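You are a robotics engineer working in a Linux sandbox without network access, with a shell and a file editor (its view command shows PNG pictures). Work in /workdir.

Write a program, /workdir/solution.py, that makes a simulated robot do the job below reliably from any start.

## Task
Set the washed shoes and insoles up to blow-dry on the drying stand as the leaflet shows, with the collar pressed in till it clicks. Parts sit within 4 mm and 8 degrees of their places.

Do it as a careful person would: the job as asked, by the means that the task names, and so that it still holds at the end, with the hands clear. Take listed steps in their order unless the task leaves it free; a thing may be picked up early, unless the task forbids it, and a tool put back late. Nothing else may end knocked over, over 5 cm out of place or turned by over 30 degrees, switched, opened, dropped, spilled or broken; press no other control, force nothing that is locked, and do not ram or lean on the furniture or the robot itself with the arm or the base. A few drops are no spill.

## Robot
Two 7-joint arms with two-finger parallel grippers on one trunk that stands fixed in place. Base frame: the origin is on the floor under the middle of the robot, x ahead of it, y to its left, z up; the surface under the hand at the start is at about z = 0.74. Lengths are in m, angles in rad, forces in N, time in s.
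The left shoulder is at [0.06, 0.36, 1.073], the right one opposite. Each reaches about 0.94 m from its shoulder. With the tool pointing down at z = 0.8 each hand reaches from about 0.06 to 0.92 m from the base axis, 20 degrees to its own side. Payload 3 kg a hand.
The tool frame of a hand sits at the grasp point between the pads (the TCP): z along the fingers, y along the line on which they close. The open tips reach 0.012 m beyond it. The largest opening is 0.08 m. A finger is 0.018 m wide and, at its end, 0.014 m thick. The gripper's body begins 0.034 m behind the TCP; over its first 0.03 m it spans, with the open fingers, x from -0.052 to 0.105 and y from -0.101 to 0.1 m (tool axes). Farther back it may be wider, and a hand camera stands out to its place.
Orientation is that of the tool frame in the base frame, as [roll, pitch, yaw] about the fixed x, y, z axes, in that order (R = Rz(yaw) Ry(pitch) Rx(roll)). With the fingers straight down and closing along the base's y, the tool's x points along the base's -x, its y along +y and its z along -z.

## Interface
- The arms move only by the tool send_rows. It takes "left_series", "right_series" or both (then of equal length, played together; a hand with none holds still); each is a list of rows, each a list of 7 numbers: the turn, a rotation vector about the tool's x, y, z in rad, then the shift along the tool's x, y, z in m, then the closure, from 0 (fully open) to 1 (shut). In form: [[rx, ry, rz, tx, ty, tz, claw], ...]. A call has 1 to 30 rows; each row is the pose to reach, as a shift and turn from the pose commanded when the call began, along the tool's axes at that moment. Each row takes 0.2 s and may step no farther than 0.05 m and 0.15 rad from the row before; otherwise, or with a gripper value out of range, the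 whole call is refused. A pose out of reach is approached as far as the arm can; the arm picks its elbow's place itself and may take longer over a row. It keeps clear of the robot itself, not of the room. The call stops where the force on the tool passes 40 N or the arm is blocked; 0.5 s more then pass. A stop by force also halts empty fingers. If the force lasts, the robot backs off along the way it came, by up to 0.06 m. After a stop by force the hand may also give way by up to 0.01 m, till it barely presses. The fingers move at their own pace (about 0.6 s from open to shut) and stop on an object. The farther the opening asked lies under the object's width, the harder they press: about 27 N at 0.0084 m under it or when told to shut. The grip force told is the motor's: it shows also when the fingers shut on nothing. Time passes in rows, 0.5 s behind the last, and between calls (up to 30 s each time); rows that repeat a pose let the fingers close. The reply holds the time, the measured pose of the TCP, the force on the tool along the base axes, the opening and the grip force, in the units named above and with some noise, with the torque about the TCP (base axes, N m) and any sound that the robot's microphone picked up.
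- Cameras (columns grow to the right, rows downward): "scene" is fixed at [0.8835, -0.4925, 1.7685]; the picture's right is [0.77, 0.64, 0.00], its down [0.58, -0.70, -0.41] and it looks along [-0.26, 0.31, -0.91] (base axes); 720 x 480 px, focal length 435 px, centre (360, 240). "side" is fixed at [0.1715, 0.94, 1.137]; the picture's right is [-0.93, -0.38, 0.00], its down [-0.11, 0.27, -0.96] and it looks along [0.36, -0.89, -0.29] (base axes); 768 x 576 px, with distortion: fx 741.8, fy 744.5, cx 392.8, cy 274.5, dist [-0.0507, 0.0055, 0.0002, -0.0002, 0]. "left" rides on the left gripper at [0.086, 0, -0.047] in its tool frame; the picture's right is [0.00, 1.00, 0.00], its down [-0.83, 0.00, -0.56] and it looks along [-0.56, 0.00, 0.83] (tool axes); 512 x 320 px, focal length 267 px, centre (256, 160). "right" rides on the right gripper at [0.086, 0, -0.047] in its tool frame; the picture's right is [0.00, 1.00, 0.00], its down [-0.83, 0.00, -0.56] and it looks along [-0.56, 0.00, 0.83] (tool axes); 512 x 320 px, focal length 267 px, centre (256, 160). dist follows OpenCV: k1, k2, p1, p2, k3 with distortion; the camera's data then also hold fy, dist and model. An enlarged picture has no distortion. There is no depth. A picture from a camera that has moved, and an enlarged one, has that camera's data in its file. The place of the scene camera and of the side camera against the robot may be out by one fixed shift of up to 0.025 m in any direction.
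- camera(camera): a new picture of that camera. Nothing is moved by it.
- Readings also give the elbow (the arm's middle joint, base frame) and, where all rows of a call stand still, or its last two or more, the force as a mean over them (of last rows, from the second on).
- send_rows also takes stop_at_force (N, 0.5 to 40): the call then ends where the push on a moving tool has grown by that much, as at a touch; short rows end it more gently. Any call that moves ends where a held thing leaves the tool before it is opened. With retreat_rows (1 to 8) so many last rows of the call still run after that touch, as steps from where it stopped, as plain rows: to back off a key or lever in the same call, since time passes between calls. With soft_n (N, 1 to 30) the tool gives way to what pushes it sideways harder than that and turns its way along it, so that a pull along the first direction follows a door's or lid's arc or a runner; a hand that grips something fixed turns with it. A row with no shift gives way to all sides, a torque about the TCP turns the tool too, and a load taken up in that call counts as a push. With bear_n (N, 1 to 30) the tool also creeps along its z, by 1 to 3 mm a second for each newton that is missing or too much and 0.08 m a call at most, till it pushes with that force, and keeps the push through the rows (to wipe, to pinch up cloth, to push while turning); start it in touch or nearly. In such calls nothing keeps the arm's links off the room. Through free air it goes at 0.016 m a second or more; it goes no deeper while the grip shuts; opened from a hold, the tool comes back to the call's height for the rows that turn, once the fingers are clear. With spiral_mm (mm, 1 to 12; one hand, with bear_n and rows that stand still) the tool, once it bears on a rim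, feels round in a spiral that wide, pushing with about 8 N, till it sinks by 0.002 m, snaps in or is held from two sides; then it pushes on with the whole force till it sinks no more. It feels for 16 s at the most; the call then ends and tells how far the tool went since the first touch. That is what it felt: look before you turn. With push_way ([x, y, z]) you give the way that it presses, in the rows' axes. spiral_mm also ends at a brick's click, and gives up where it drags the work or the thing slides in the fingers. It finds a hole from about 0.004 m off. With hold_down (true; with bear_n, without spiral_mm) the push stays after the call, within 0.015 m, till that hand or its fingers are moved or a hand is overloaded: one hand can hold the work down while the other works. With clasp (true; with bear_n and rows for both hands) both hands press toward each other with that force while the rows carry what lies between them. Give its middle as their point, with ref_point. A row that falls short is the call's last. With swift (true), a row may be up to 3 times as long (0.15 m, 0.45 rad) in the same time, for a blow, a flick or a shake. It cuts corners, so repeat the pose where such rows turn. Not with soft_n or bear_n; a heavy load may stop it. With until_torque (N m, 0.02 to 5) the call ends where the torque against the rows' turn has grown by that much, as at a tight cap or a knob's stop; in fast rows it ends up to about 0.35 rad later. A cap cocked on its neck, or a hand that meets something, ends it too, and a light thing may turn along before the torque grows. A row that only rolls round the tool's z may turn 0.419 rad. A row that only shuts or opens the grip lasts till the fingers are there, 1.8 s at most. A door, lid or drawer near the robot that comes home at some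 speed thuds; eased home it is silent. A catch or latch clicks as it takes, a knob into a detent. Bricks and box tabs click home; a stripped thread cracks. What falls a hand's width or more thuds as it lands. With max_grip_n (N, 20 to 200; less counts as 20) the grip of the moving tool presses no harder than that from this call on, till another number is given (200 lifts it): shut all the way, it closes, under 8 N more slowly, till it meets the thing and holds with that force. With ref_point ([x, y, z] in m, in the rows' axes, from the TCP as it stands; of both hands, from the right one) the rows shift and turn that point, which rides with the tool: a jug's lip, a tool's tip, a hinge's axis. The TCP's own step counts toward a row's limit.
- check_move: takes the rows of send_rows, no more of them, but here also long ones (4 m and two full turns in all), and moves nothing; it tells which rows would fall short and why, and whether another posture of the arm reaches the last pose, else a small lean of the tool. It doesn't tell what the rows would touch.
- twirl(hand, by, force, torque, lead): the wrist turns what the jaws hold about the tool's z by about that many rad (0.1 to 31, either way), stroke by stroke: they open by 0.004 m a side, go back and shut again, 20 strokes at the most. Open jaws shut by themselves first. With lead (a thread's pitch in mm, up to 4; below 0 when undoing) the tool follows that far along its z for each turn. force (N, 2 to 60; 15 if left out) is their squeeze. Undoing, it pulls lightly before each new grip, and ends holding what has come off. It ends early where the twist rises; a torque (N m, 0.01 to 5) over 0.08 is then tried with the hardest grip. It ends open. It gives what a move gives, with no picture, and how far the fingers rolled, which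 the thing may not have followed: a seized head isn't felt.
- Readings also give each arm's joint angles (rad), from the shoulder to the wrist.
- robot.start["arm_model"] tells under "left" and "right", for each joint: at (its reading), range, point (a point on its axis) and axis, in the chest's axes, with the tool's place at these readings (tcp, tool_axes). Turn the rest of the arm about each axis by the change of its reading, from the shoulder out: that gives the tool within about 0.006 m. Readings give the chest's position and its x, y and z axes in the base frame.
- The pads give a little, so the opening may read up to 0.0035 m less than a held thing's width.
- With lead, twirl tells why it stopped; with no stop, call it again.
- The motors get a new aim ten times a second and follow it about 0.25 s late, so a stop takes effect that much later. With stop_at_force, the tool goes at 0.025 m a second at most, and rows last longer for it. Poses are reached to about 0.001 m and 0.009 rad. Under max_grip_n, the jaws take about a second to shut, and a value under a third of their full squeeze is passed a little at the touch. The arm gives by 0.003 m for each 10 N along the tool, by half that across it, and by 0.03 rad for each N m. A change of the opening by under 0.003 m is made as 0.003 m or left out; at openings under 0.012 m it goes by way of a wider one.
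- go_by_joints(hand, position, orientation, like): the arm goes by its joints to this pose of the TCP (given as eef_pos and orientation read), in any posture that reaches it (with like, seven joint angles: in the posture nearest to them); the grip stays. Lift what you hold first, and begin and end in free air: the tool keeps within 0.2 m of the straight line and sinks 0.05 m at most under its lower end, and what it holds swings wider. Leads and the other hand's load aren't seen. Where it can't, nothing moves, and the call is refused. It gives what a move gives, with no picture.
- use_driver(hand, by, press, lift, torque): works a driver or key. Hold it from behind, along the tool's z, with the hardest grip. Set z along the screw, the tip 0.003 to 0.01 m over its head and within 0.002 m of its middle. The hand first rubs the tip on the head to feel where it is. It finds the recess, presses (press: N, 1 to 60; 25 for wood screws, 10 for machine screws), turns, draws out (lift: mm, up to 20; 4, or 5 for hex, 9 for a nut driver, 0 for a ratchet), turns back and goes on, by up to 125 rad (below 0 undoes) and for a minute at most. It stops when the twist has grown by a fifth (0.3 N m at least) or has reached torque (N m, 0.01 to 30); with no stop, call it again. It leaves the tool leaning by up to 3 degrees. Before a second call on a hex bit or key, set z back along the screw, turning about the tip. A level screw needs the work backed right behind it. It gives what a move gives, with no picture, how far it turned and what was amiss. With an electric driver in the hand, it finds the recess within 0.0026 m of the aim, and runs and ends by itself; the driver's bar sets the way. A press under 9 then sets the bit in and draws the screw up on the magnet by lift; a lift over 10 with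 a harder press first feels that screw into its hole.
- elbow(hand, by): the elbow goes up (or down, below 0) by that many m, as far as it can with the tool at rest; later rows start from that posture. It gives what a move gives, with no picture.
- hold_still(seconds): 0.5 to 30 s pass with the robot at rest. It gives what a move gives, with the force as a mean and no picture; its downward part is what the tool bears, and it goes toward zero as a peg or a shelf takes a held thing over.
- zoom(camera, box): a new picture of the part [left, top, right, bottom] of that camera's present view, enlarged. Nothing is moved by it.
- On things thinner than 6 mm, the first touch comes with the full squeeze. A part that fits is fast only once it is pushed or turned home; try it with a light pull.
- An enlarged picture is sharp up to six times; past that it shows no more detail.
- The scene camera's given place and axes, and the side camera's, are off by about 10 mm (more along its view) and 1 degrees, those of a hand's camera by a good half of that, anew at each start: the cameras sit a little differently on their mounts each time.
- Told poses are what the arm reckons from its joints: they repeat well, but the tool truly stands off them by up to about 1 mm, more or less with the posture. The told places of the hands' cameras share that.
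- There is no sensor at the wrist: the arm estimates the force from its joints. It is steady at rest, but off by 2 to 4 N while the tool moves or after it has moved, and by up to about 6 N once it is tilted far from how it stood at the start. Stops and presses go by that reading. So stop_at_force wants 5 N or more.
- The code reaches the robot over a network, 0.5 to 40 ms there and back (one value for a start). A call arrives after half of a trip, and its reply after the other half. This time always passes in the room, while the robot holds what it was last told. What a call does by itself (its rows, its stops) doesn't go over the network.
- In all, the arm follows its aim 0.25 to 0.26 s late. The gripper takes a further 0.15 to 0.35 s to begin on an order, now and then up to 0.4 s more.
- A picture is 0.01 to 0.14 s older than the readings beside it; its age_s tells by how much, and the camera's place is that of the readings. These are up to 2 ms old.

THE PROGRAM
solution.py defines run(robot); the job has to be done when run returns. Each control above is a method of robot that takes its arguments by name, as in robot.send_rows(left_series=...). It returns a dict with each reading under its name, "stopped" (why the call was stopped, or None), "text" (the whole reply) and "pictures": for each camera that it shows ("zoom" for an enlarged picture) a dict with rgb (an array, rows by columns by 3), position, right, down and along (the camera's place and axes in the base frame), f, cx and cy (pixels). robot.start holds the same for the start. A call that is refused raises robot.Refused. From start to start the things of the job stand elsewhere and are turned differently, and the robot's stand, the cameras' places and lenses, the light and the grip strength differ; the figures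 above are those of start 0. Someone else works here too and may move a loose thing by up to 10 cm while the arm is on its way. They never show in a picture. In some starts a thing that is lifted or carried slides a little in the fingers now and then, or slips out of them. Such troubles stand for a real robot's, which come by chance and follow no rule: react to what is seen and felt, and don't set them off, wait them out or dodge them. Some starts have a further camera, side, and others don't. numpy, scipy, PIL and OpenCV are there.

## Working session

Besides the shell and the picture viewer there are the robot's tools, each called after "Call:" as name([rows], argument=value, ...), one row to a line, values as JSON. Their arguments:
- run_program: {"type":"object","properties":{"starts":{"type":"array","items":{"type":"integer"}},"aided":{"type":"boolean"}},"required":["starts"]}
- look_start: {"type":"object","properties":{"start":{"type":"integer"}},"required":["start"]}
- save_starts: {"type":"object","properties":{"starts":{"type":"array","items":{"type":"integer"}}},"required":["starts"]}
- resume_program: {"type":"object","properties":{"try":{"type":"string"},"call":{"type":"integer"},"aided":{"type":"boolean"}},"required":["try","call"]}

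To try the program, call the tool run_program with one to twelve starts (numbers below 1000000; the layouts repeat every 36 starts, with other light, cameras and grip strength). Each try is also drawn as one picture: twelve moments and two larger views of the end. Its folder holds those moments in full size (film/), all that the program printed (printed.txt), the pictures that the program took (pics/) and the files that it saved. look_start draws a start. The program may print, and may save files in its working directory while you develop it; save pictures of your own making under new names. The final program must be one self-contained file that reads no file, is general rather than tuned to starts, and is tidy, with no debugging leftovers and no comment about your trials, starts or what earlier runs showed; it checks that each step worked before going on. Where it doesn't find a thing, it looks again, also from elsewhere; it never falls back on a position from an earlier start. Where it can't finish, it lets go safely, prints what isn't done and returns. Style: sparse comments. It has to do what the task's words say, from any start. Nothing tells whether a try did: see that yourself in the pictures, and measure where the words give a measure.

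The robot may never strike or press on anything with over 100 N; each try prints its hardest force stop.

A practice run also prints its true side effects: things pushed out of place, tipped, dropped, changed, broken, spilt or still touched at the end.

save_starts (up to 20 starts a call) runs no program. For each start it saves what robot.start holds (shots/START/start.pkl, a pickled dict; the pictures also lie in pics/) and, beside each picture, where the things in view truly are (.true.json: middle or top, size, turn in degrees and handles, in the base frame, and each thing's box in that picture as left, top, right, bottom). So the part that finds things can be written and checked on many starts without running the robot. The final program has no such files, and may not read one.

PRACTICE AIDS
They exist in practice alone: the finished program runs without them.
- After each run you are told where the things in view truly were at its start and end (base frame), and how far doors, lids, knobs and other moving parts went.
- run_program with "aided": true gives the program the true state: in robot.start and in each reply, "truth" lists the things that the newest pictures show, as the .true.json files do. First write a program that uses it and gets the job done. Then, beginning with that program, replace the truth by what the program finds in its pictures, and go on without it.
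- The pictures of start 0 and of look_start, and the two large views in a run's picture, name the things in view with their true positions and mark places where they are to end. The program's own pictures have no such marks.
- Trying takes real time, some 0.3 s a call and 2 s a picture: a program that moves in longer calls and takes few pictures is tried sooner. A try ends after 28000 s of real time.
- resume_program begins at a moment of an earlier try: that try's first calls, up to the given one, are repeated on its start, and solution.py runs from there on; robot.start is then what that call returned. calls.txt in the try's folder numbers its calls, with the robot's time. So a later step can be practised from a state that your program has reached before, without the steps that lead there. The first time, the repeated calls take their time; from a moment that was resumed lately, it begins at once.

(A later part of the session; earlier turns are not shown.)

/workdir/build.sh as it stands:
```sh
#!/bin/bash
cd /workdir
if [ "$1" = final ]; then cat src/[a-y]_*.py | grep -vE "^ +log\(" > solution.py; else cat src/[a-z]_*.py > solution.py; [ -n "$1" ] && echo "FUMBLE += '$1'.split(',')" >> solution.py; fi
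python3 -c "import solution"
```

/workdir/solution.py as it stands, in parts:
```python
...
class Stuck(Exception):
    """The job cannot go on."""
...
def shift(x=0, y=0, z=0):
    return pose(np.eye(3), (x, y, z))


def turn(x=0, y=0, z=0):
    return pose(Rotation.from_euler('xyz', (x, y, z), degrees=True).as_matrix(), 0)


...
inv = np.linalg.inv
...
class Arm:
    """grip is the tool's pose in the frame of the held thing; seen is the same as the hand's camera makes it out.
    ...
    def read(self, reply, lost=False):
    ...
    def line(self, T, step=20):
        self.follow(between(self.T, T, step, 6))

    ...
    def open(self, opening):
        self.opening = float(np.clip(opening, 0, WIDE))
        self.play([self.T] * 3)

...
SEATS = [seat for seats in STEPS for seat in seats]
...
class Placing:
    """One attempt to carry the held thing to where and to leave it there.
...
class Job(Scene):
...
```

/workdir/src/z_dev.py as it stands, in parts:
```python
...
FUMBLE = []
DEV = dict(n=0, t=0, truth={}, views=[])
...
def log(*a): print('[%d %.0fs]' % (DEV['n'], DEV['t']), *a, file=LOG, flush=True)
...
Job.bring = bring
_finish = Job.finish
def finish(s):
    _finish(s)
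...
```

```bash
cd /workdir; cp bak/final_src22.py solution.py; head -70 runs/100_start360/log.txt | cut -c1-190
```

```text
[2 704s]  grip dryer q 0.63 delta [ 0.3 -0.4 -3.4  0.4 -2.  -0.5]
[2 704s]  grip dryer q 0.73 delta [ 0.4  0.  -2.4 -0.2  0.6  0.2]
[2 704s]  grip dryer q 0.39 delta [ 0.3  0.1 -0.2 -0.1 -0.1 -1.2]
[2 704s]  grip dryer q 0.66 delta [ 1.6 -0.4 -1.7 -0.8 -0.9  3.3]
[2 704s]  grip dryer q 0.39 delta [ 0.6  0.  -1.5 -0.5 -0.8  0.8]
[2 704s]  grip dryer q 0.39 delta [ 0.1  0.  -1.4 -0.2  0.5  0.6]
[2 704s]  grip dryer q 0.39 delta [ 0.   0.  -0.9 -0.5 -0.  -0.4]
[2 704s]  grip dryer q 0.38 delta [-0.   0.2  0.8 -0.  -0.3  0.2]
[2 704s]  grip dryer q 0.33 delta [ 0.9  0.  -1.2  0.6  0.2 -0.3]
[2 704s]  grip dryer q 0.44 delta [-0.7  0.1 -2.4 -0.3  1.4  1.2]
[2 704s]  grip dryer q 0.35 delta [ 0.5  0.2  0.1  0.6 -0.7  0. ]
[2 704s]  grip dryer q 0.46 delta [-0.2 -0.1 -2.8 -0.3  1.4  3.2]
[2 704s] seen 0.7288691939118179 [ 0.7 -0.4 -5.8  0.2 -1.5 -0.3]
[3 706s]   open left 67.4 -> gap 67.4 F [-1.2  1.6 -1.2] q [ 0.81 -0.07  0.08  2.67 -0.02  0.53  0.34]
[3 706s] sounds ['snap']
[4 708s]   open left 0 -> gap 55.4 F [-1.1  1.1 -1.1] q [ 0.81 -0.06  0.08  2.67 -0.02  0.53  0.34]
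[5 708s] CATCH 0.62 55.4 [-1.8  2.5  5.4  1.8  3.7  1.2] truth-est [-0.2 -0.3  0.2] tilt 2/2
[7 709s] plan dryer 12.1 1 InHand
[7 709s] PUT [325.4  35.7  46.    0.    0.  167. ] tool [329.2  33.5 159.5   1.    1.9 -33.4] F [-2.7 -0.5  2.8]
[8 711s]   swivel 0 [-3.3 -3.1 -4.6] 0.082 55.4
[9 712s]   swivel 0 [-4.9 -4.3 -5.6] 0.08 55.4
[13 714s]  fit stand 1 q 0.83 [455.5   5.2   0.   -0.   -0.  166.6] moved 1.7 0.4
[14 714s] regrip 0.63 0.85 [-1.   0.  -2.7 -0.6  1.1  1.3]
[14 714s] ADOPT
[18 725s]   unwind right None [ 0.35 -0.56 -0.49  2.66  0.29  1.2  -1.66] -> [-0.17 -0.48 -0.01  2.64  0.52  1.3  -1.86] off 0.4
[20 726s] across dryer 0.59 [-5.1 -0.   5.7 -0.  -1.3  0. ] truth-est [-1.4  0.3 -2. ] tilt 0/1
[22 731s]   rows {} F [-5.  -2.2 -1.2] gap 0.0554 STOP  ['heard: pop']
[25 734s]   rows {'stop_at_force': 7} F [-3.1 -1.3  0.3] gap 0.0554 STOP stopped in row 2 (left hand): FORCE []
[25 734s] touch: left 1.6
[26 736s]   rows {'bear_n': 8} F [-3.8 -0.4  9. ] gap 0.0554 STOP  []
[27 738s]   rows {'bear_n': 30} F [-9.4  2.4 29. ] gap 0.0554 STOP  ['heard: snap']
[27 738s] put: left 1.7
[28 740s]   open left 51.9 -> gap 55.4 F [-1.   1.  -0.8] q [ 0.79 -0.04  0.09  2.64 -0.01  0.55  0.32]
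[29 742s]   open left 57.9 -> gap 57.5 F [-0.5  0.6 -0.6] q [ 0.79 -0.04  0.09  2.64 -0.01  0.55  0.32]
[30 743s]   open left 61.1 -> gap 61.5 F [-0.7  0.4 -0.7] q [ 0.79 -0.04  0.09  2.64 -0.01  0.56  0.33]
[31 744s]   open left 64.3 -> gap 64.5 F [-0.7  0.4 -0.8] q [ 0.79 -0.04  0.09  2.64 -0.01  0.56  0.33]
[32 745s]   open left 67.4 -> gap 67.4 F [-0.7  0.4 -0.6] q [ 0.79 -0.04  0.09  2.64 -0.01  0.56  0.33]
[34 747s]  fit stand 1 q 0.70 [455.1   4.6   0.   -0.    0.  166.4] moved 0.7 0.2
[36 747s]  fit dryer 2 q 0.53 [329.4  35.1  46.   -0.5   2.8 167.6] moved 2.8 1.6
[36 747s]  fit dryer 2 q 0.59 [331.2  35.9  45.4  -1.1   3.4 168. ] moved 2.1 1.0
[36 747s] MISHAP the dryer is not where it was
[40 758s]   unwind right None [-0.7  -0.49  0.53  2.38  0.3   1.26  0.88] -> [-0.11 -0.42  0.01  2.4   0.06  1.21  1.09] off 0.2
[50 773s]  fit stand 3 q 0.56 [452.    4.3  -0.   -0.    0.  166.3] moved 3.0 0.1
[50 773s]  fit shoe 2 q 0.83 [521.3  30.8  12.   -0.    0.  165.9] moved 1.8 0.1
[50 773s]  fit shoe 2 q 0.84 [499.4 -56.   12.   -0.    0.  167.2] moved 0.7 1.1
[50 773s]  fit spout 3 q 0.56 [431.9  53.9  54.   -1.4  -6.  165.5] moved 2.6 2.5
[50 773s]  fit spout 3 q 0.61 [434.3  59.9  58.2  -3.2  -2.4 173.8] moved 5.2 3.8
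[50 773s]  fit spout 3 q 0.77 [433.5  57.3  60.6   2.   -3.9 170.6] moved 3.7 6.1
[50 773s]  fit spout 3 q 0.78 [412.9 -31.1  60.4   2.1  -2.2 165.9] moved 7.7 2.8
[50 773s]  fit collar 3 q 0.43 [321.3  32.6  34.   -0.    0.  166.1] moved 1.7 0.0
[50 773s] find dryer 1.49 [324.2  36.7  52.9   0.3   2.  167.4]
[54 787s] TRUTH off air spout 8.2 [418. -31.  82.] 166.0 4
[59 793s] find dryer 1.4 [326.3  35.8  51.4   0.2   2.4 167. ]
[66 810s]   unwind left None [ 0.74  0.27 -0.4   2.17  0.65  0.95 -2.31] -> [ 0.33  0.25  0.03  2.18  0.52  0.9  -2.23] off 0.4
[68 811s]  fit stand 3 q 0.48 [451.9   2.4  -0.   -0.    0.  166.1] moved 1.2 0.0
[68 811s]  fit shoe 3 q 0.48 [526.5  31.5  12.   -0.    0.  165.8] moved 0.8 0.4
[68 811s]  fit shoe 3 q 0.55 [521.4  39.8  12.   -0.    0.  165.4] moved 0.2 0.4
[68 811s]  fit shoe 3 q 0.49 [505.  -54.9  12.   -0.   -0.  165. ] moved 1.1 2.4
[68 811s]  fit shoe 3 q 0.56 [507.2 -50.4  12.   -0.   -0.  165.4] moved 1.1 0.4
[68 811s]  fit insole 3 q 0.37 [537.1  88.1  12.   -1.8   0.  166.6] moved 1.8 1.9
[68 811s]  fit insole 3 q 0.54 [ 490.2 -111.5   12.    -2.5    0.   167. ] moved 0.6 2.6
[68 811s]  fit spout 3 q 0.89 [435.3  61.   58.5  -0.1  -4.6 170.3] moved 4.8 2.2
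[68 811s]  fit spout 3 q 0.89 [414.1 -28.4  58.8  -0.3  -4.  165.4] moved 4.1 1.5
[68 811s]  fit collar 2 q 0.60 [315.5  33.7  34.   -0.    0.  166.3] moved 10.4 0.0
[68 811s] find insole 1.21 [537.5  92.8  17.2   3.6   0.1 166.9]
[71 824s] TRUTH off washed green shoe 10.3 [502. -49.  46.] 167.0 0
[71 824s] TRUTH off dryer collar 11.6 [326.  36.  54.] 135.0 0
[76 830s] find insole 1.41 [534.9  92.3  16.8   3.7  -0.1 166.9]
[76 830s] plan shoe 19.3 1 Stop
[76 830s] TAKE left shoe grasp [-10.    0.   35.   -6.9  29.8 176.5] opening 67 tool [522.2 -53.6  47.   -6.9  29.8 -16.9]
```

```bash
cd /workdir && python3 - <<'EOF'
s = open('src/z_dev.py').read()
s = s.replace("_finish = Job.finish\n", '''_bear = Placing.bear
def bear(s, force, **o):
    _bear(s, force, **o)
    if 'pop' in FUMBLE and s.seat is SEATS[-1] and force == s.seat.push and not o:
        FUMBLE.remove('pop'); arm = s.arm; T0 = arm.T; H = s.frame @ s.seat.local
        for a in (2, 4, 6, 8):
            arm.line(H @ shift(22, 0, -4) @ turn(y=a) @ shift(-22, 0, 4) @ inv(H) @ T0)
            if not s.job.clicked: break
        arm.line(T0); log('LEVERED', a, s.job.clicked)
        if not s.job.clicked:
            s.job.sounds.append('snap'); DEV['pending'] = arm.gap + (1 if int(H[0, 3]) % 2 else 4.5); DEV['cap'] = DEV['n'] + 130
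Placing.bear = bear
_open2 = Arm.open
def open2(s, o):
    _open2(s, o)
    if s.gap > DEV.get('pending', 999): DEV.pop('pending'); s.sounds.append('pop')
Arm.open = open2
_next = Job.next_seats
def next_seats(s):
    if DEV['n'] > DEV.get('cap', 1150): raise Stuck('CAP')
    return _next(s)
Job.next_seats = next_seats
_finish = Job.finish
''')
open('src/z_dev.py', 'w').write(s)
EOF
cp -r src bak/src23; ./build.sh pop; tail -2 solution.py; for r in 090 091; do for f in runs/${r}_*/log.txt; do echo $(basename $(dirname $f)) $(grep "TAKE.*dryer" $f | tail -1 | sed 's/.*grasp//; s/opening.*//') $(tail -1 $(dirname $f)/printed.txt); done; done
```

```text
    print('real %.0f robot %.0f calls %d q3 %.2f' % (time.time() - t0, DEV['t'], DEV['n'], DEV['drift']))
FUMBLE += 'pop'.split(',')
090_start330 [ 0. 0. 112. 0. -15. 20.] real 1022 robot 1510 calls 1128 q3 0.85
090_start331 [ 0. 0. 112. 0. 0. 160.] real 820 robot 1110 calls 767 q3 0.82
090_start332 [ 0. 0. 112. 0. 0. -180.] real 630 robot 793 calls 601 q3 0.55
090_start333 [ 0. 0. 112. 0. 0. 20.] real 752 robot 945 calls 695 q3 0.78
090_start334 [ -1.1 6.7 63.2 -180. -75. 99. ] real 727 robot 944 calls 662 q3 0.82
090_start335 [ 0. 0. 112. -15. 0. 160.] real 650 robot 884 calls 704 q3 0.62
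090_start336 [ 0. 0. 112. 0. 0. 160.] real 817 robot 986 calls 727 q3 0.77
090_start337 [ -1.1 6.7 63.2 -180. -75. 99. ] real 797 robot 964 calls 671 q3 0.63
090_start338 [ 0. 0. 112. 0. 0. 20.] real 694 robot 855 calls 633 q3 0.72
090_start339 [ -1.1 6.7 63.2 -180. -75. 99. ] real 773 robot 979 calls 717 q3 0.90
090_start340 [ 0. 0. 112. 0. 0. -20.] real 700 robot 954 calls 687 q3 0.80
090_start341 [ 0. 0. 112. 0. 0. 20.] real 540 robot 694 calls 535 q3 0.77
091_start342 [ 0. 0. 112. 0. 0. -20.] real 739 robot 891 calls 652 q3 0.83
091_start343 [ 0. 0. 112. 0. 0. 20.] real 657 robot 854 calls 611 q3 0.72
091_start344 [ 0. 0. 112. 0. 0. 160.] real 722 robot 848 calls 638 q3 0.61
091_start345 [ 0. 0. 112. 0. 0. 20.] real 612 robot 808 calls 649 q3 0.72
091_start346 [ 0. 0. 112. 0. 0. 20.] real 882 robot 1204 calls 890 q3 0.58
091_start347 [ 0. 0. 112. 0. 0. 20.] real 753 robot 971 calls 749 q3 0.79
091_start348 [ 0. 0. 112. 0. 0. -160.] real 737 robot 918 calls 645 q3 0.70
091_start349 [ 0. 0. 112. 0. 0. 160.] real 752 robot 931 calls 674 q3 1.15
091_start350 [ -3.2 6.2 65. -63. -90. 0. ] real 743 robot 949 calls 715 q3 0.52
091_start351 [ 0. 0. 112. 0. 0. 20.] real 792 robot 1100 calls 860 q3 0.64
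091_start352 [ 0. 0. 112. 0. -15. 160.] real 734 robot 927 calls 711 q3 0.82
091_start353 [ -2.1 6.4 63.2 -180. -75. 108. ] real 704 robot 829 calls 576 q3 0.56
```

Call:
run_program(starts=[360,341,343,344,335,334,332,353], aided=true)

```text
start 360: the program ran to its end; ended at 916 s after 662 calls; force stops 0; side effects: none; picture: runs/101_start360/film.png
truly, at the start (base frame, m): drying stand middle [0.454, 0.006, 0.761], turned 167.0 degrees; washed green shoe middle [0.485, 0.388, 0.774], turned 102.0 degrees; washed insole middle [0.673, 0.359, 0.782], turned -83.0 degrees; pipe joiner middle [0.561, -0.199, 0.771], turned 19.0 degrees; air spout middle [0.573, -0.433, 0.768], turned -80.0 degrees; washed green shoe middle [0.514, 0.221, 0.774], turned 5.0 degrees; washed insole middle [0.712, 0.363, 0.782], turned -83.0 degrees; pipe joiner middle [0.362, -0.224, 0.771], turned -17.0 degrees; air spout middle [0.717, -0.106, 0.768], turned -76.0 degrees; scent cartridge middle [0.513, -0.264, 0.751], turned -13.0 degrees; travel hair dryer middle [0.813, -0.38, 0.761], turned 40.0 degrees; dryer collar middle [0.733, -0.448, 0.76], turned 90.0 degrees; wooden insole holder middle [0.694, 0.361, 0.76], turned -83.0 degrees; wooden dryer holder middle [0.738, -0.24, 0.758], turned -90.0 degrees; leaflet middle [0.894, 0.035, 0.873], turned -88.0 degrees
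truly, at the end (base frame, m): drying stand middle [0.454, 0.006, 0.761], turned 167.0 degrees; washed green shoe middle [0.502, -0.05, 0.786], turned 167.0 degrees; washed insole middle [0.491, -0.109, 0.784], turned 167.0 degrees; pipe joiner middle [0.398, 0.064, 0.789], turned 43.0 degrees; air spout middle [0.417, -0.03, 0.822], turned 168.0 degrees; washed green shoe middle [0.522, 0.036, 0.786], turned 167.0 degrees; washed insole middle [0.536, 0.093, 0.784], turned 167.0 degrees; pipe joiner middle [0.379, -0.021, 0.789], turned 55.0 degrees; air spout middle [0.437, 0.056, 0.822], turned 167.0 degrees; scent cartridge middle [0.326, 0.036, 0.769], turned -13.0 degrees; travel hair dryer middle [0.282, 0.045, 0.855], turned 167.0 degrees; dryer collar middle [0.325, 0.036, 0.794], turned 129.0 degrees
All parts are in place.
sho 0.6/0/0 sho 0.5/0/0 ins 1.0/0/3 ins 2.5/0/5 joi 0.8/0/3 joi 1.5/0/2 spo 4.0/0/4 spo 3.8/1/4 car 1.0/0/0 col 0.2/0/0 dry 1.8/0/2
real 621 robot 916 calls 661 q3 0.73

start 341: the program ran to its end; ended at 1030 s after 755 calls; force stops 0; side effects: none; picture: runs/101_start341/film.png
truly, at the start (base frame, m): drying stand middle [0.609, 0.018, 0.761], turned -93.0 degrees; washed green shoe middle [0.336, 0.065, 0.774], turned -79.0 degrees; washed insole middle [0.753, 0.349, 0.782], turned -89.0 degrees; pipe joiner middle [0.77, -0.127, 0.771], turned -130.0 degrees; air spout middle [0.57, -0.237, 0.768], turned -100.0 degrees; washed green shoe middle [0.651, 0.311, 0.774], turned -117.0 degrees; washed insole middle [0.793, 0.35, 0.782], turned -89.0 degrees; pipe joiner middle [0.509, -0.209, 0.771], turned 28.0 degrees; air spout middle [0.397, -0.116, 0.768], turned 0.0 degrees; scent cartridge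 middle [0.385, -0.276, 0.751], turned -167.0 degrees; travel hair dryer middle [0.754, -0.408, 0.761], turned -160.0 degrees; dryer collar middle [0.552, -0.463, 0.76], turned 127.0 degrees; wooden dryer holder middle [0.701, -0.301, 0.758], turned -90.0 degrees; wooden insole holder middle [0.775, 0.349, 0.76], turned -89.0 degrees; leaflet middle [0.925, -0.006, 0.873], turned -91.0 degrees
truly, at the end (base frame, m): drying stand middle [0.609, 0.018, 0.761], turned -93.0 degrees; washed green shoe middle [0.569, 0.081, 0.786], turned -93.0 degrees; washed insole middle [0.509, 0.083, 0.784], turned -93.0 degrees; pipe joiner middle [0.562, -0.046, 0.789], turned -105.0 degrees; air spout middle [0.652, -0.012, 0.822], turned -93.0 degrees; washed green shoe middle [0.656, 0.074, 0.786], turned -94.0 degrees; washed insole middle [0.716, 0.072, 0.784], turned -93.0 degrees; pipe joiner middle [0.649, -0.051, 0.789], turned 30.0 degrees; air spout middle [0.564, -0.007, 0.822], turned -94.0 degrees; scent cartridge middle [0.601, -0.113, 0.769], turned -93.0 degrees; travel hair dryer middle [0.598, -0.158, 0.855], turned -94.0 degrees; dryer collar middle [0.601, -0.114, 0.794], turned 38.0 degrees; wooden dryer holder middle [0.701, -0.301, 0.758], turned -90.0 degrees
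All parts are in place.
sho 0.9/0/0 sho 1.3/-1/0 ins 2.3/0/5 ins 1.6/0/5 joi 1.4/0/3 joi 1.2/0/3 spo 3.6/-1/4 spo 3.8/0/4 car 0.6/0/0 col 0.6/0/0 dry 2.3/-1/2
real 685 robot 1030 calls 754 q3 0.73

start 343: the program ran to its end; ended at 860 s after 626 calls; force stops 0; side effects: none; picture: runs/101_start343/film.png
truly, at the start (base frame, m): drying stand middle [0.647, -0.052, 0.761], turned -17.0 degrees; washed green shoe middle [0.517, 0.231, 0.774], turned 86.0 degrees; washed insole middle [0.898, 0.276, 0.782], turned -104.0 degrees; pipe joiner middle [0.836, -0.41, 0.771], turned -75.0 degrees; air spout middle [0.485, -0.288, 0.768], turned 146.0 degrees; washed green shoe middle [0.667, 0.304, 0.774], turned -51.0 degrees; washed insole middle [0.937, 0.266, 0.782], turned -104.0 degrees; pipe joiner middle [0.641, -0.545, 0.771], turned 81.0 degrees; air spout middle [0.529, -0.422, 0.768], turned 40.0 degrees; scent cartridge middle [0.621, -0.434, 0.751], turned -83.0 degrees; travel hair dryer middle [0.685, -0.313, 0.762], turned 122.0 degrees; dryer collar middle [0.703, -0.445, 0.76], turned -104.0 degrees; wooden dryer holder middle [0.838, -0.29, 0.758], turned -90.0 degrees; wooden insole holder middle [0.919, 0.271, 0.76], turned -104.0 degrees
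truly, at the end (base frame, m): drying stand middle [0.648, -0.053, 0.761], turned -17.0 degrees; washed green shoe middle [0.579, -0.078, 0.786], turned -17.0 degrees; washed insole middle [0.621, 0.064, 0.784], turned -17.0 degrees; pipe joiner middle [0.7, -0.114, 0.789], turned -96.0 degrees; air spout middle [0.662, -0.102, 0.822], turned -18.0 degrees; washed green shoe middle [0.604, 0.007, 0.786], turned -18.0 degrees; washed insole middle [0.559, -0.134, 0.784], turned -17.0 degrees; pipe joiner middle [0.725, -0.031, 0.789], turned 107.0 degrees; air spout middle [0.688, -0.02, 0.822], turned -16.0 degrees; scent cartridge middle [0.774, -0.092, 0.769], turned 163.0 degrees; travel hair dryer middle [0.817, -0.106, 0.855], turned -18.0 degrees; dryer collar middle [0.775, -0.092, 0.794], turned -101.0 degrees
All parts are in place.
sho 0.9/0/0 sho 0.8/-1/0 ins 1.7/0/5 ins 1.7/0/5 joi 1.4/0/3 joi 1.3/0/3 spo 4.1/-1/4 spo 3.5/1/4 car 0.5/0/0 col 0.7/0/0 dry 2.4/-1/2
real 553 robot 860 calls 625 q3 0.72

start 344: the program ran to its end; ended at 915 s after 700 calls; force stops 1, the hardest at 40 N; side effects: none; picture: runs/101_start344/film.png
truly, at the start (base frame, m): drying stand middle [0.66, 0.073, 0.761], turned -87.0 degrees; washed green shoe middle [0.426, 0.48, 0.774], turned 4.0 degrees; washed insole middle [0.786, 0.38, 0.782], turned -100.0 degrees; pipe joiner middle [0.447, 0.014, 0.771], turned -19.0 degrees; air spout middle [0.531, -0.283, 0.768], turned -101.0 degrees; washed green shoe middle [0.612, 0.411, 0.774], turned -85.0 degrees; washed insole middle [0.825, 0.374, 0.782], turned -100.0 degrees; pipe joiner middle [0.413, -0.102, 0.771], turned -149.0 degrees; air spout middle [0.593, -0.184, 0.768], turned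 -100.0 degrees; scent cartridge middle [0.481, -0.108, 0.751], turned -2.0 degrees; travel hair dryer middle [0.722, -0.22, 0.817], turned -91.0 degrees; dryer collar middle [0.637, -0.435, 0.76], turned -70.0 degrees; wooden dryer holder middle [0.723, -0.175, 0.758], turned -91.0 degrees; leaflet middle [0.91, -0.036, 0.873], turned -89.0 degrees; wooden insole holder middle [0.807, 0.377, 0.76], turned -100.0 degrees
truly, at the end (base frame, m): drying stand middle [0.66, 0.073, 0.761], turned -87.0 degrees; washed green shoe middle [0.701, 0.133, 0.786], turned -87.0 degrees; washed insole middle [0.553, 0.128, 0.784], turned -87.0 degrees; pipe joiner middle [0.62, 0.003, 0.789], turned -24.0 degrees; air spout middle [0.705, 0.047, 0.822], turned -86.0 degrees; washed green shoe middle [0.614, 0.131, 0.786], turned -87.0 degrees; washed insole middle [0.757, 0.138, 0.784], turned -87.0 degrees; pipe joiner middle [0.708, 0.008, 0.789], turned -121.0 degrees; air spout middle [0.618, 0.042, 0.822], turned -87.0 degrees; scent cartridge middle [0.666, -0.059, 0.769], turned 93.0 degrees; travel hair dryer middle [0.669, -0.103, 0.855], turned -87.0 degrees; dryer collar middle [0.667, -0.059, 0.794], turned -33.0 degrees
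Cannot go on: CAP
All parts are in place.
sho 1.7/0/0 sho 1.6/0/0 ins 1.5/0/5 ins 2.1/0/5 joi 0.9/0/2 joi 1.3/0/3 spo 3.2/0/4 spo 3.5/1/4 car 0.5/0/0 col 0.6/0/0 dry 1.7/0/2
real 614 robot 914 calls 699 q3 0.63

start 335: the program ran to its end; ended at 1004 s after 824 calls; force stops 0; side effects: none; picture: runs/101_start335/film.png
truly, at the start (base frame, m): drying stand middle [0.551, 0.076, 0.761], turned -7.0 degrees; washed green shoe middle [0.536, 0.378, 0.774], turned -126.0 degrees; washed insole middle [0.817, 0.401, 0.782], turned -90.0 degrees; pipe joiner middle [0.751, -0.331, 0.771], turned -120.0 degrees; air spout middle [0.806, 0.023, 0.768], turned -134.0 degrees; washed green shoe middle [0.733, 0.333, 0.774], turned -79.0 degrees; washed insole middle [0.857, 0.4, 0.782], turned -90.0 degrees; pipe joiner middle [0.537, -0.233, 0.771], turned -144.0 degrees; air spout middle [0.525, -0.127, 0.768], turned -176.0 degrees; scent cartridge middle [0.639, -0.166, 0.751], turned -171.0 degrees; travel hair dryer middle [0.85, -0.172, 0.817], turned -87.0 degrees; dryer collar middle [0.736, -0.189, 0.76], turned -158.0 degrees; wooden insole holder middle [0.839, 0.401, 0.76], turned -90.0 degrees; leaflet middle [1.014, 0.16, 0.873], turned -92.0 degrees
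truly, at the end (base frame, m): drying stand middle [0.551, 0.076, 0.761], turned -6.0 degrees; washed green shoe middle [0.497, 0.126, 0.786], turned -7.0 degrees; washed insole middle [0.503, 0.186, 0.784], turned -6.0 degrees; pipe joiner middle [0.623, 0.112, 0.789], turned -63.0 degrees; air spout middle [0.574, 0.029, 0.822], turned -7.0 degrees; washed green shoe middle [0.487, 0.04, 0.786], turned -6.0 degrees; washed insole middle [0.479, -0.021, 0.784], turned -6.0 degrees; pipe joiner middle [0.613, 0.024, 0.789], turned -144.0 degrees; air spout middle [0.584, 0.117, 0.822], turned -8.0 degrees; scent cartridge middle [0.683, 0.061, 0.769], turned 173.0 degrees; travel hair dryer middle [0.727, 0.056, 0.855], turned -7.0 degrees; dryer collar middle [0.682, 0.061, 0.794], turned 165.0 degrees
Cannot go on: CAP
All parts are in place.
sho 0.8/0/0 sho 0.9/-1/0 ins 2.6/0/5 ins 1.4/0/5 joi 1.2/0/2 joi 0.9/0/3 spo 3.6/-1/4 spo 3.6/-2/4 car 0.7/-1/0 col 0.6/0/0 dry 2.5/-1/2
real 683 robot 1004 calls 823 q3 0.60

start 334: the program ran to its end; ended at 998 s after 680 calls; force stops 0; side effects: none; picture: runs/101_start334/film.png
truly, at the start (base frame, m): drying stand middle [0.677, -0.017, 0.761], turned 15.0 degrees; washed green shoe middle [0.728, 0.471, 0.774], turned 154.0 degrees; washed insole middle [0.866, 0.314, 0.782], turned -92.0 degrees; pipe joiner middle [0.518, -0.289, 0.771], turned 103.0 degrees; air spout middle [0.594, -0.438, 0.768], turned 71.0 degrees; washed green shoe middle [0.682, 0.261, 0.774], turned 120.0 degrees; washed insole middle [0.906, 0.313, 0.782], turned -92.0 degrees; pipe joiner middle [0.562, -0.241, 0.771], turned -177.0 degrees; air spout middle [0.714, -0.242, 0.768], turned 31.0 degrees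; scent cartridge middle [0.685, -0.326, 0.751], turned -97.0 degrees; travel hair dryer middle [0.875, -0.323, 0.761], turned 12.0 degrees; dryer collar middle [0.812, -0.489, 0.76], turned 121.0 degrees; wooden dryer holder middle [0.889, -0.24, 0.758], turned -90.0 degrees
truly, at the end (base frame, m): drying stand middle [0.677, -0.017, 0.761], turned 15.0 degrees; washed green shoe middle [0.61, 0.01, 0.786], turned 16.0 degrees; washed insole middle [0.647, -0.133, 0.784], turned 15.0 degrees; pipe joiner middle [0.754, -0.041, 0.789], turned 111.0 degrees; air spout middle [0.693, 0.033, 0.822], turned 16.0 degrees; washed green shoe middle [0.632, -0.075, 0.786], turned 15.0 degrees; washed insole middle [0.592, 0.068, 0.784], turned 15.0 degrees; pipe joiner middle [0.731, 0.044, 0.789], turned -176.0 degrees; air spout middle [0.716, -0.052, 0.822], turned 17.0 degrees; scent cartridge middle [0.806, 0.018, 0.769], turned -164.0 degrees; travel hair dryer middle [0.867, -0.028, 0.77], turned 110.0 degrees; dryer collar middle [0.805, 0.018, 0.794], turned -171.0 degrees
Cannot go on: CAP
Not in place: dryer
sho 1.0/0/0 sho 2.2/1/0 ins 2.2/0/5 ins 2.1/0/5 joi 0.2/0/2 joi 0.3/0/3 spo 3.3/2/4 spo 3.1/1/4 car 1.8/1/0 col 0.8/0/0 dry 105.4/95/100
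real 696 robot 998 calls 679 q3 0.65

start 332: the program ran to its end; ended at 783 s after 607 calls; force stops 0; side effects: none; picture: runs/101_start332/film.png
truly, at the start (base frame, m): drying stand middle [0.554, 0.13, 0.761], turned -179.0 degrees; washed green shoe middle [0.357, 0.423, 0.774], turned 146.0 degrees; washed insole middle [0.73, 0.396, 0.782], turned -86.0 degrees; pipe joiner middle [0.509, -0.111, 0.771], turned 98.0 degrees; air spout middle [0.451, -0.227, 0.768], turned -11.0 degrees; washed green shoe middle [0.642, 0.391, 0.774], turned -92.0 degrees; washed insole middle [0.77, 0.399, 0.782], turned -86.0 degrees; pipe joiner middle [0.403, -0.12, 0.771], turned 88.0 degrees; air spout middle [0.588, -0.103, 0.768], turned -55.0 degrees; scent cartridge middle [0.56, -0.239, 0.751], turned -124.0 degrees; travel hair dryer middle [0.731, -0.196, 0.817], turned -102.0 degrees; dryer collar middle [0.673, -0.371, 0.76], turned -40.0 degrees; wooden dryer holder middle [0.74, -0.152, 0.758], turned -102.0 degrees; wooden insole holder middle [0.751, 0.397, 0.76], turned -86.0 degrees; leaflet middle [0.913, 0.064, 0.873], turned -89.0 degrees
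truly, at the end (base frame, m): drying stand middle [0.554, 0.13, 0.761], turned -179.0 degrees; washed green shoe middle [0.612, 0.175, 0.786], turned -179.0 degrees; washed insole middle [0.612, 0.235, 0.784], turned -179.0 degrees; pipe joiner middle [0.486, 0.173, 0.789], turned 133.0 degrees; air spout middle [0.525, 0.173, 0.822], turned 180.0 degrees; washed green shoe middle [0.615, 0.088, 0.786], turned -179.0 degrees; washed insole middle [0.618, 0.028, 0.784], turned -179.0 degrees; pipe joiner middle [0.488, 0.085, 0.789], turned 125.0 degrees; air spout middle [0.528, 0.086, 0.822], turned -179.0 degrees; scent cartridge middle [0.423, 0.127, 0.769], turned 2.0 degrees; travel hair dryer middle [0.378, 0.127, 0.855], turned -179.0 degrees; dryer collar middle [0.422, 0.127, 0.794], turned 6.0 degrees
All parts are in place.
sho 1.1/0/0 sho 0.6/0/0 ins 1.2/0/5 ins 1.8/0/5 joi 0.8/0/2 joi 0.7/0/3 spo 3.4/-1/4 spo 4.0/0/4 car 0.7/1/0 col 0.4/0/0 dry 2.1/0/2
real 543 robot 783 calls 606 q3 0.57

start 353: the program ran to its end; ended at 1063 s after 710 calls; force stops 0; side effects: none; picture: runs/101_start353/film.png
truly, at the start (base frame, m): drying stand middle [0.571, 0.066, 0.761], turned 177.0 degrees; washed green shoe middle [0.505, 0.423, 0.774], turned 141.0 degrees; washed insole middle [0.764, 0.306, 0.782], turned -90.0 degrees; pipe joiner middle [0.539, -0.334, 0.771], turned 58.0 degrees; air spout middle [0.764, -0.153, 0.768], turned -171.0 degrees; washed green shoe middle [0.664, 0.362, 0.774], turned -80.0 degrees; washed insole middle [0.804, 0.306, 0.782], turned -90.0 degrees; pipe joiner middle [0.627, -0.123, 0.771], turned 74.0 degrees; air spout middle [0.454, -0.149, 0.768], turned 8.0 degrees; scent cartridge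 middle [0.601, -0.189, 0.751], turned 155.0 degrees; travel hair dryer middle [0.823, -0.343, 0.761], turned 57.0 degrees; dryer collar middle [0.667, -0.369, 0.76], turned -106.0 degrees; wooden insole holder middle [0.786, 0.306, 0.76], turned -90.0 degrees; wooden dryer holder middle [0.788, -0.24, 0.758], turned -90.0 degrees; leaflet middle [0.938, 0.084, 0.873], turned -89.0 degrees
truly, at the end (base frame, m): drying stand middle [0.571, 0.066, 0.761], turned 177.0 degrees; washed green shoe middle [0.627, 0.02, 0.786], turned 176.0 degrees; washed insole middle [0.627, -0.041, 0.784], turned 177.0 degrees; pipe joiner middle [0.502, 0.026, 0.789], turned 53.0 degrees; air spout middle [0.541, 0.024, 0.822], turned 177.0 degrees; washed green shoe middle [0.634, 0.107, 0.786], turned 177.0 degrees; washed insole middle [0.637, 0.166, 0.784], turned 177.0 degrees; pipe joiner middle [0.506, 0.114, 0.789], turned 97.0 degrees; air spout middle [0.546, 0.111, 0.822], turned 177.0 degrees; scent cartridge middle [0.44, 0.074, 0.769], turned 178.0 degrees; travel hair dryer middle [0.342, 0.033, 0.779], turned 117.0 degrees; dryer collar middle [0.422, 0.032, 0.814], turned -16.0 degrees
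Cannot go on: CAP
Not in place: collar, dryer
sho 1.4/0/0 sho 1.8/-1/0 ins 1.5/0/5 ins 2.0/0/4 joi 0.7/0/3 joi 1.5/0/3 spo 4.0/0/4 spo 3.9/0/4 car 1.3/1/0 col 48.8/0/108 dry 103.3/-60/113
real 759 robot 1063 calls 709 q3 0.70
```

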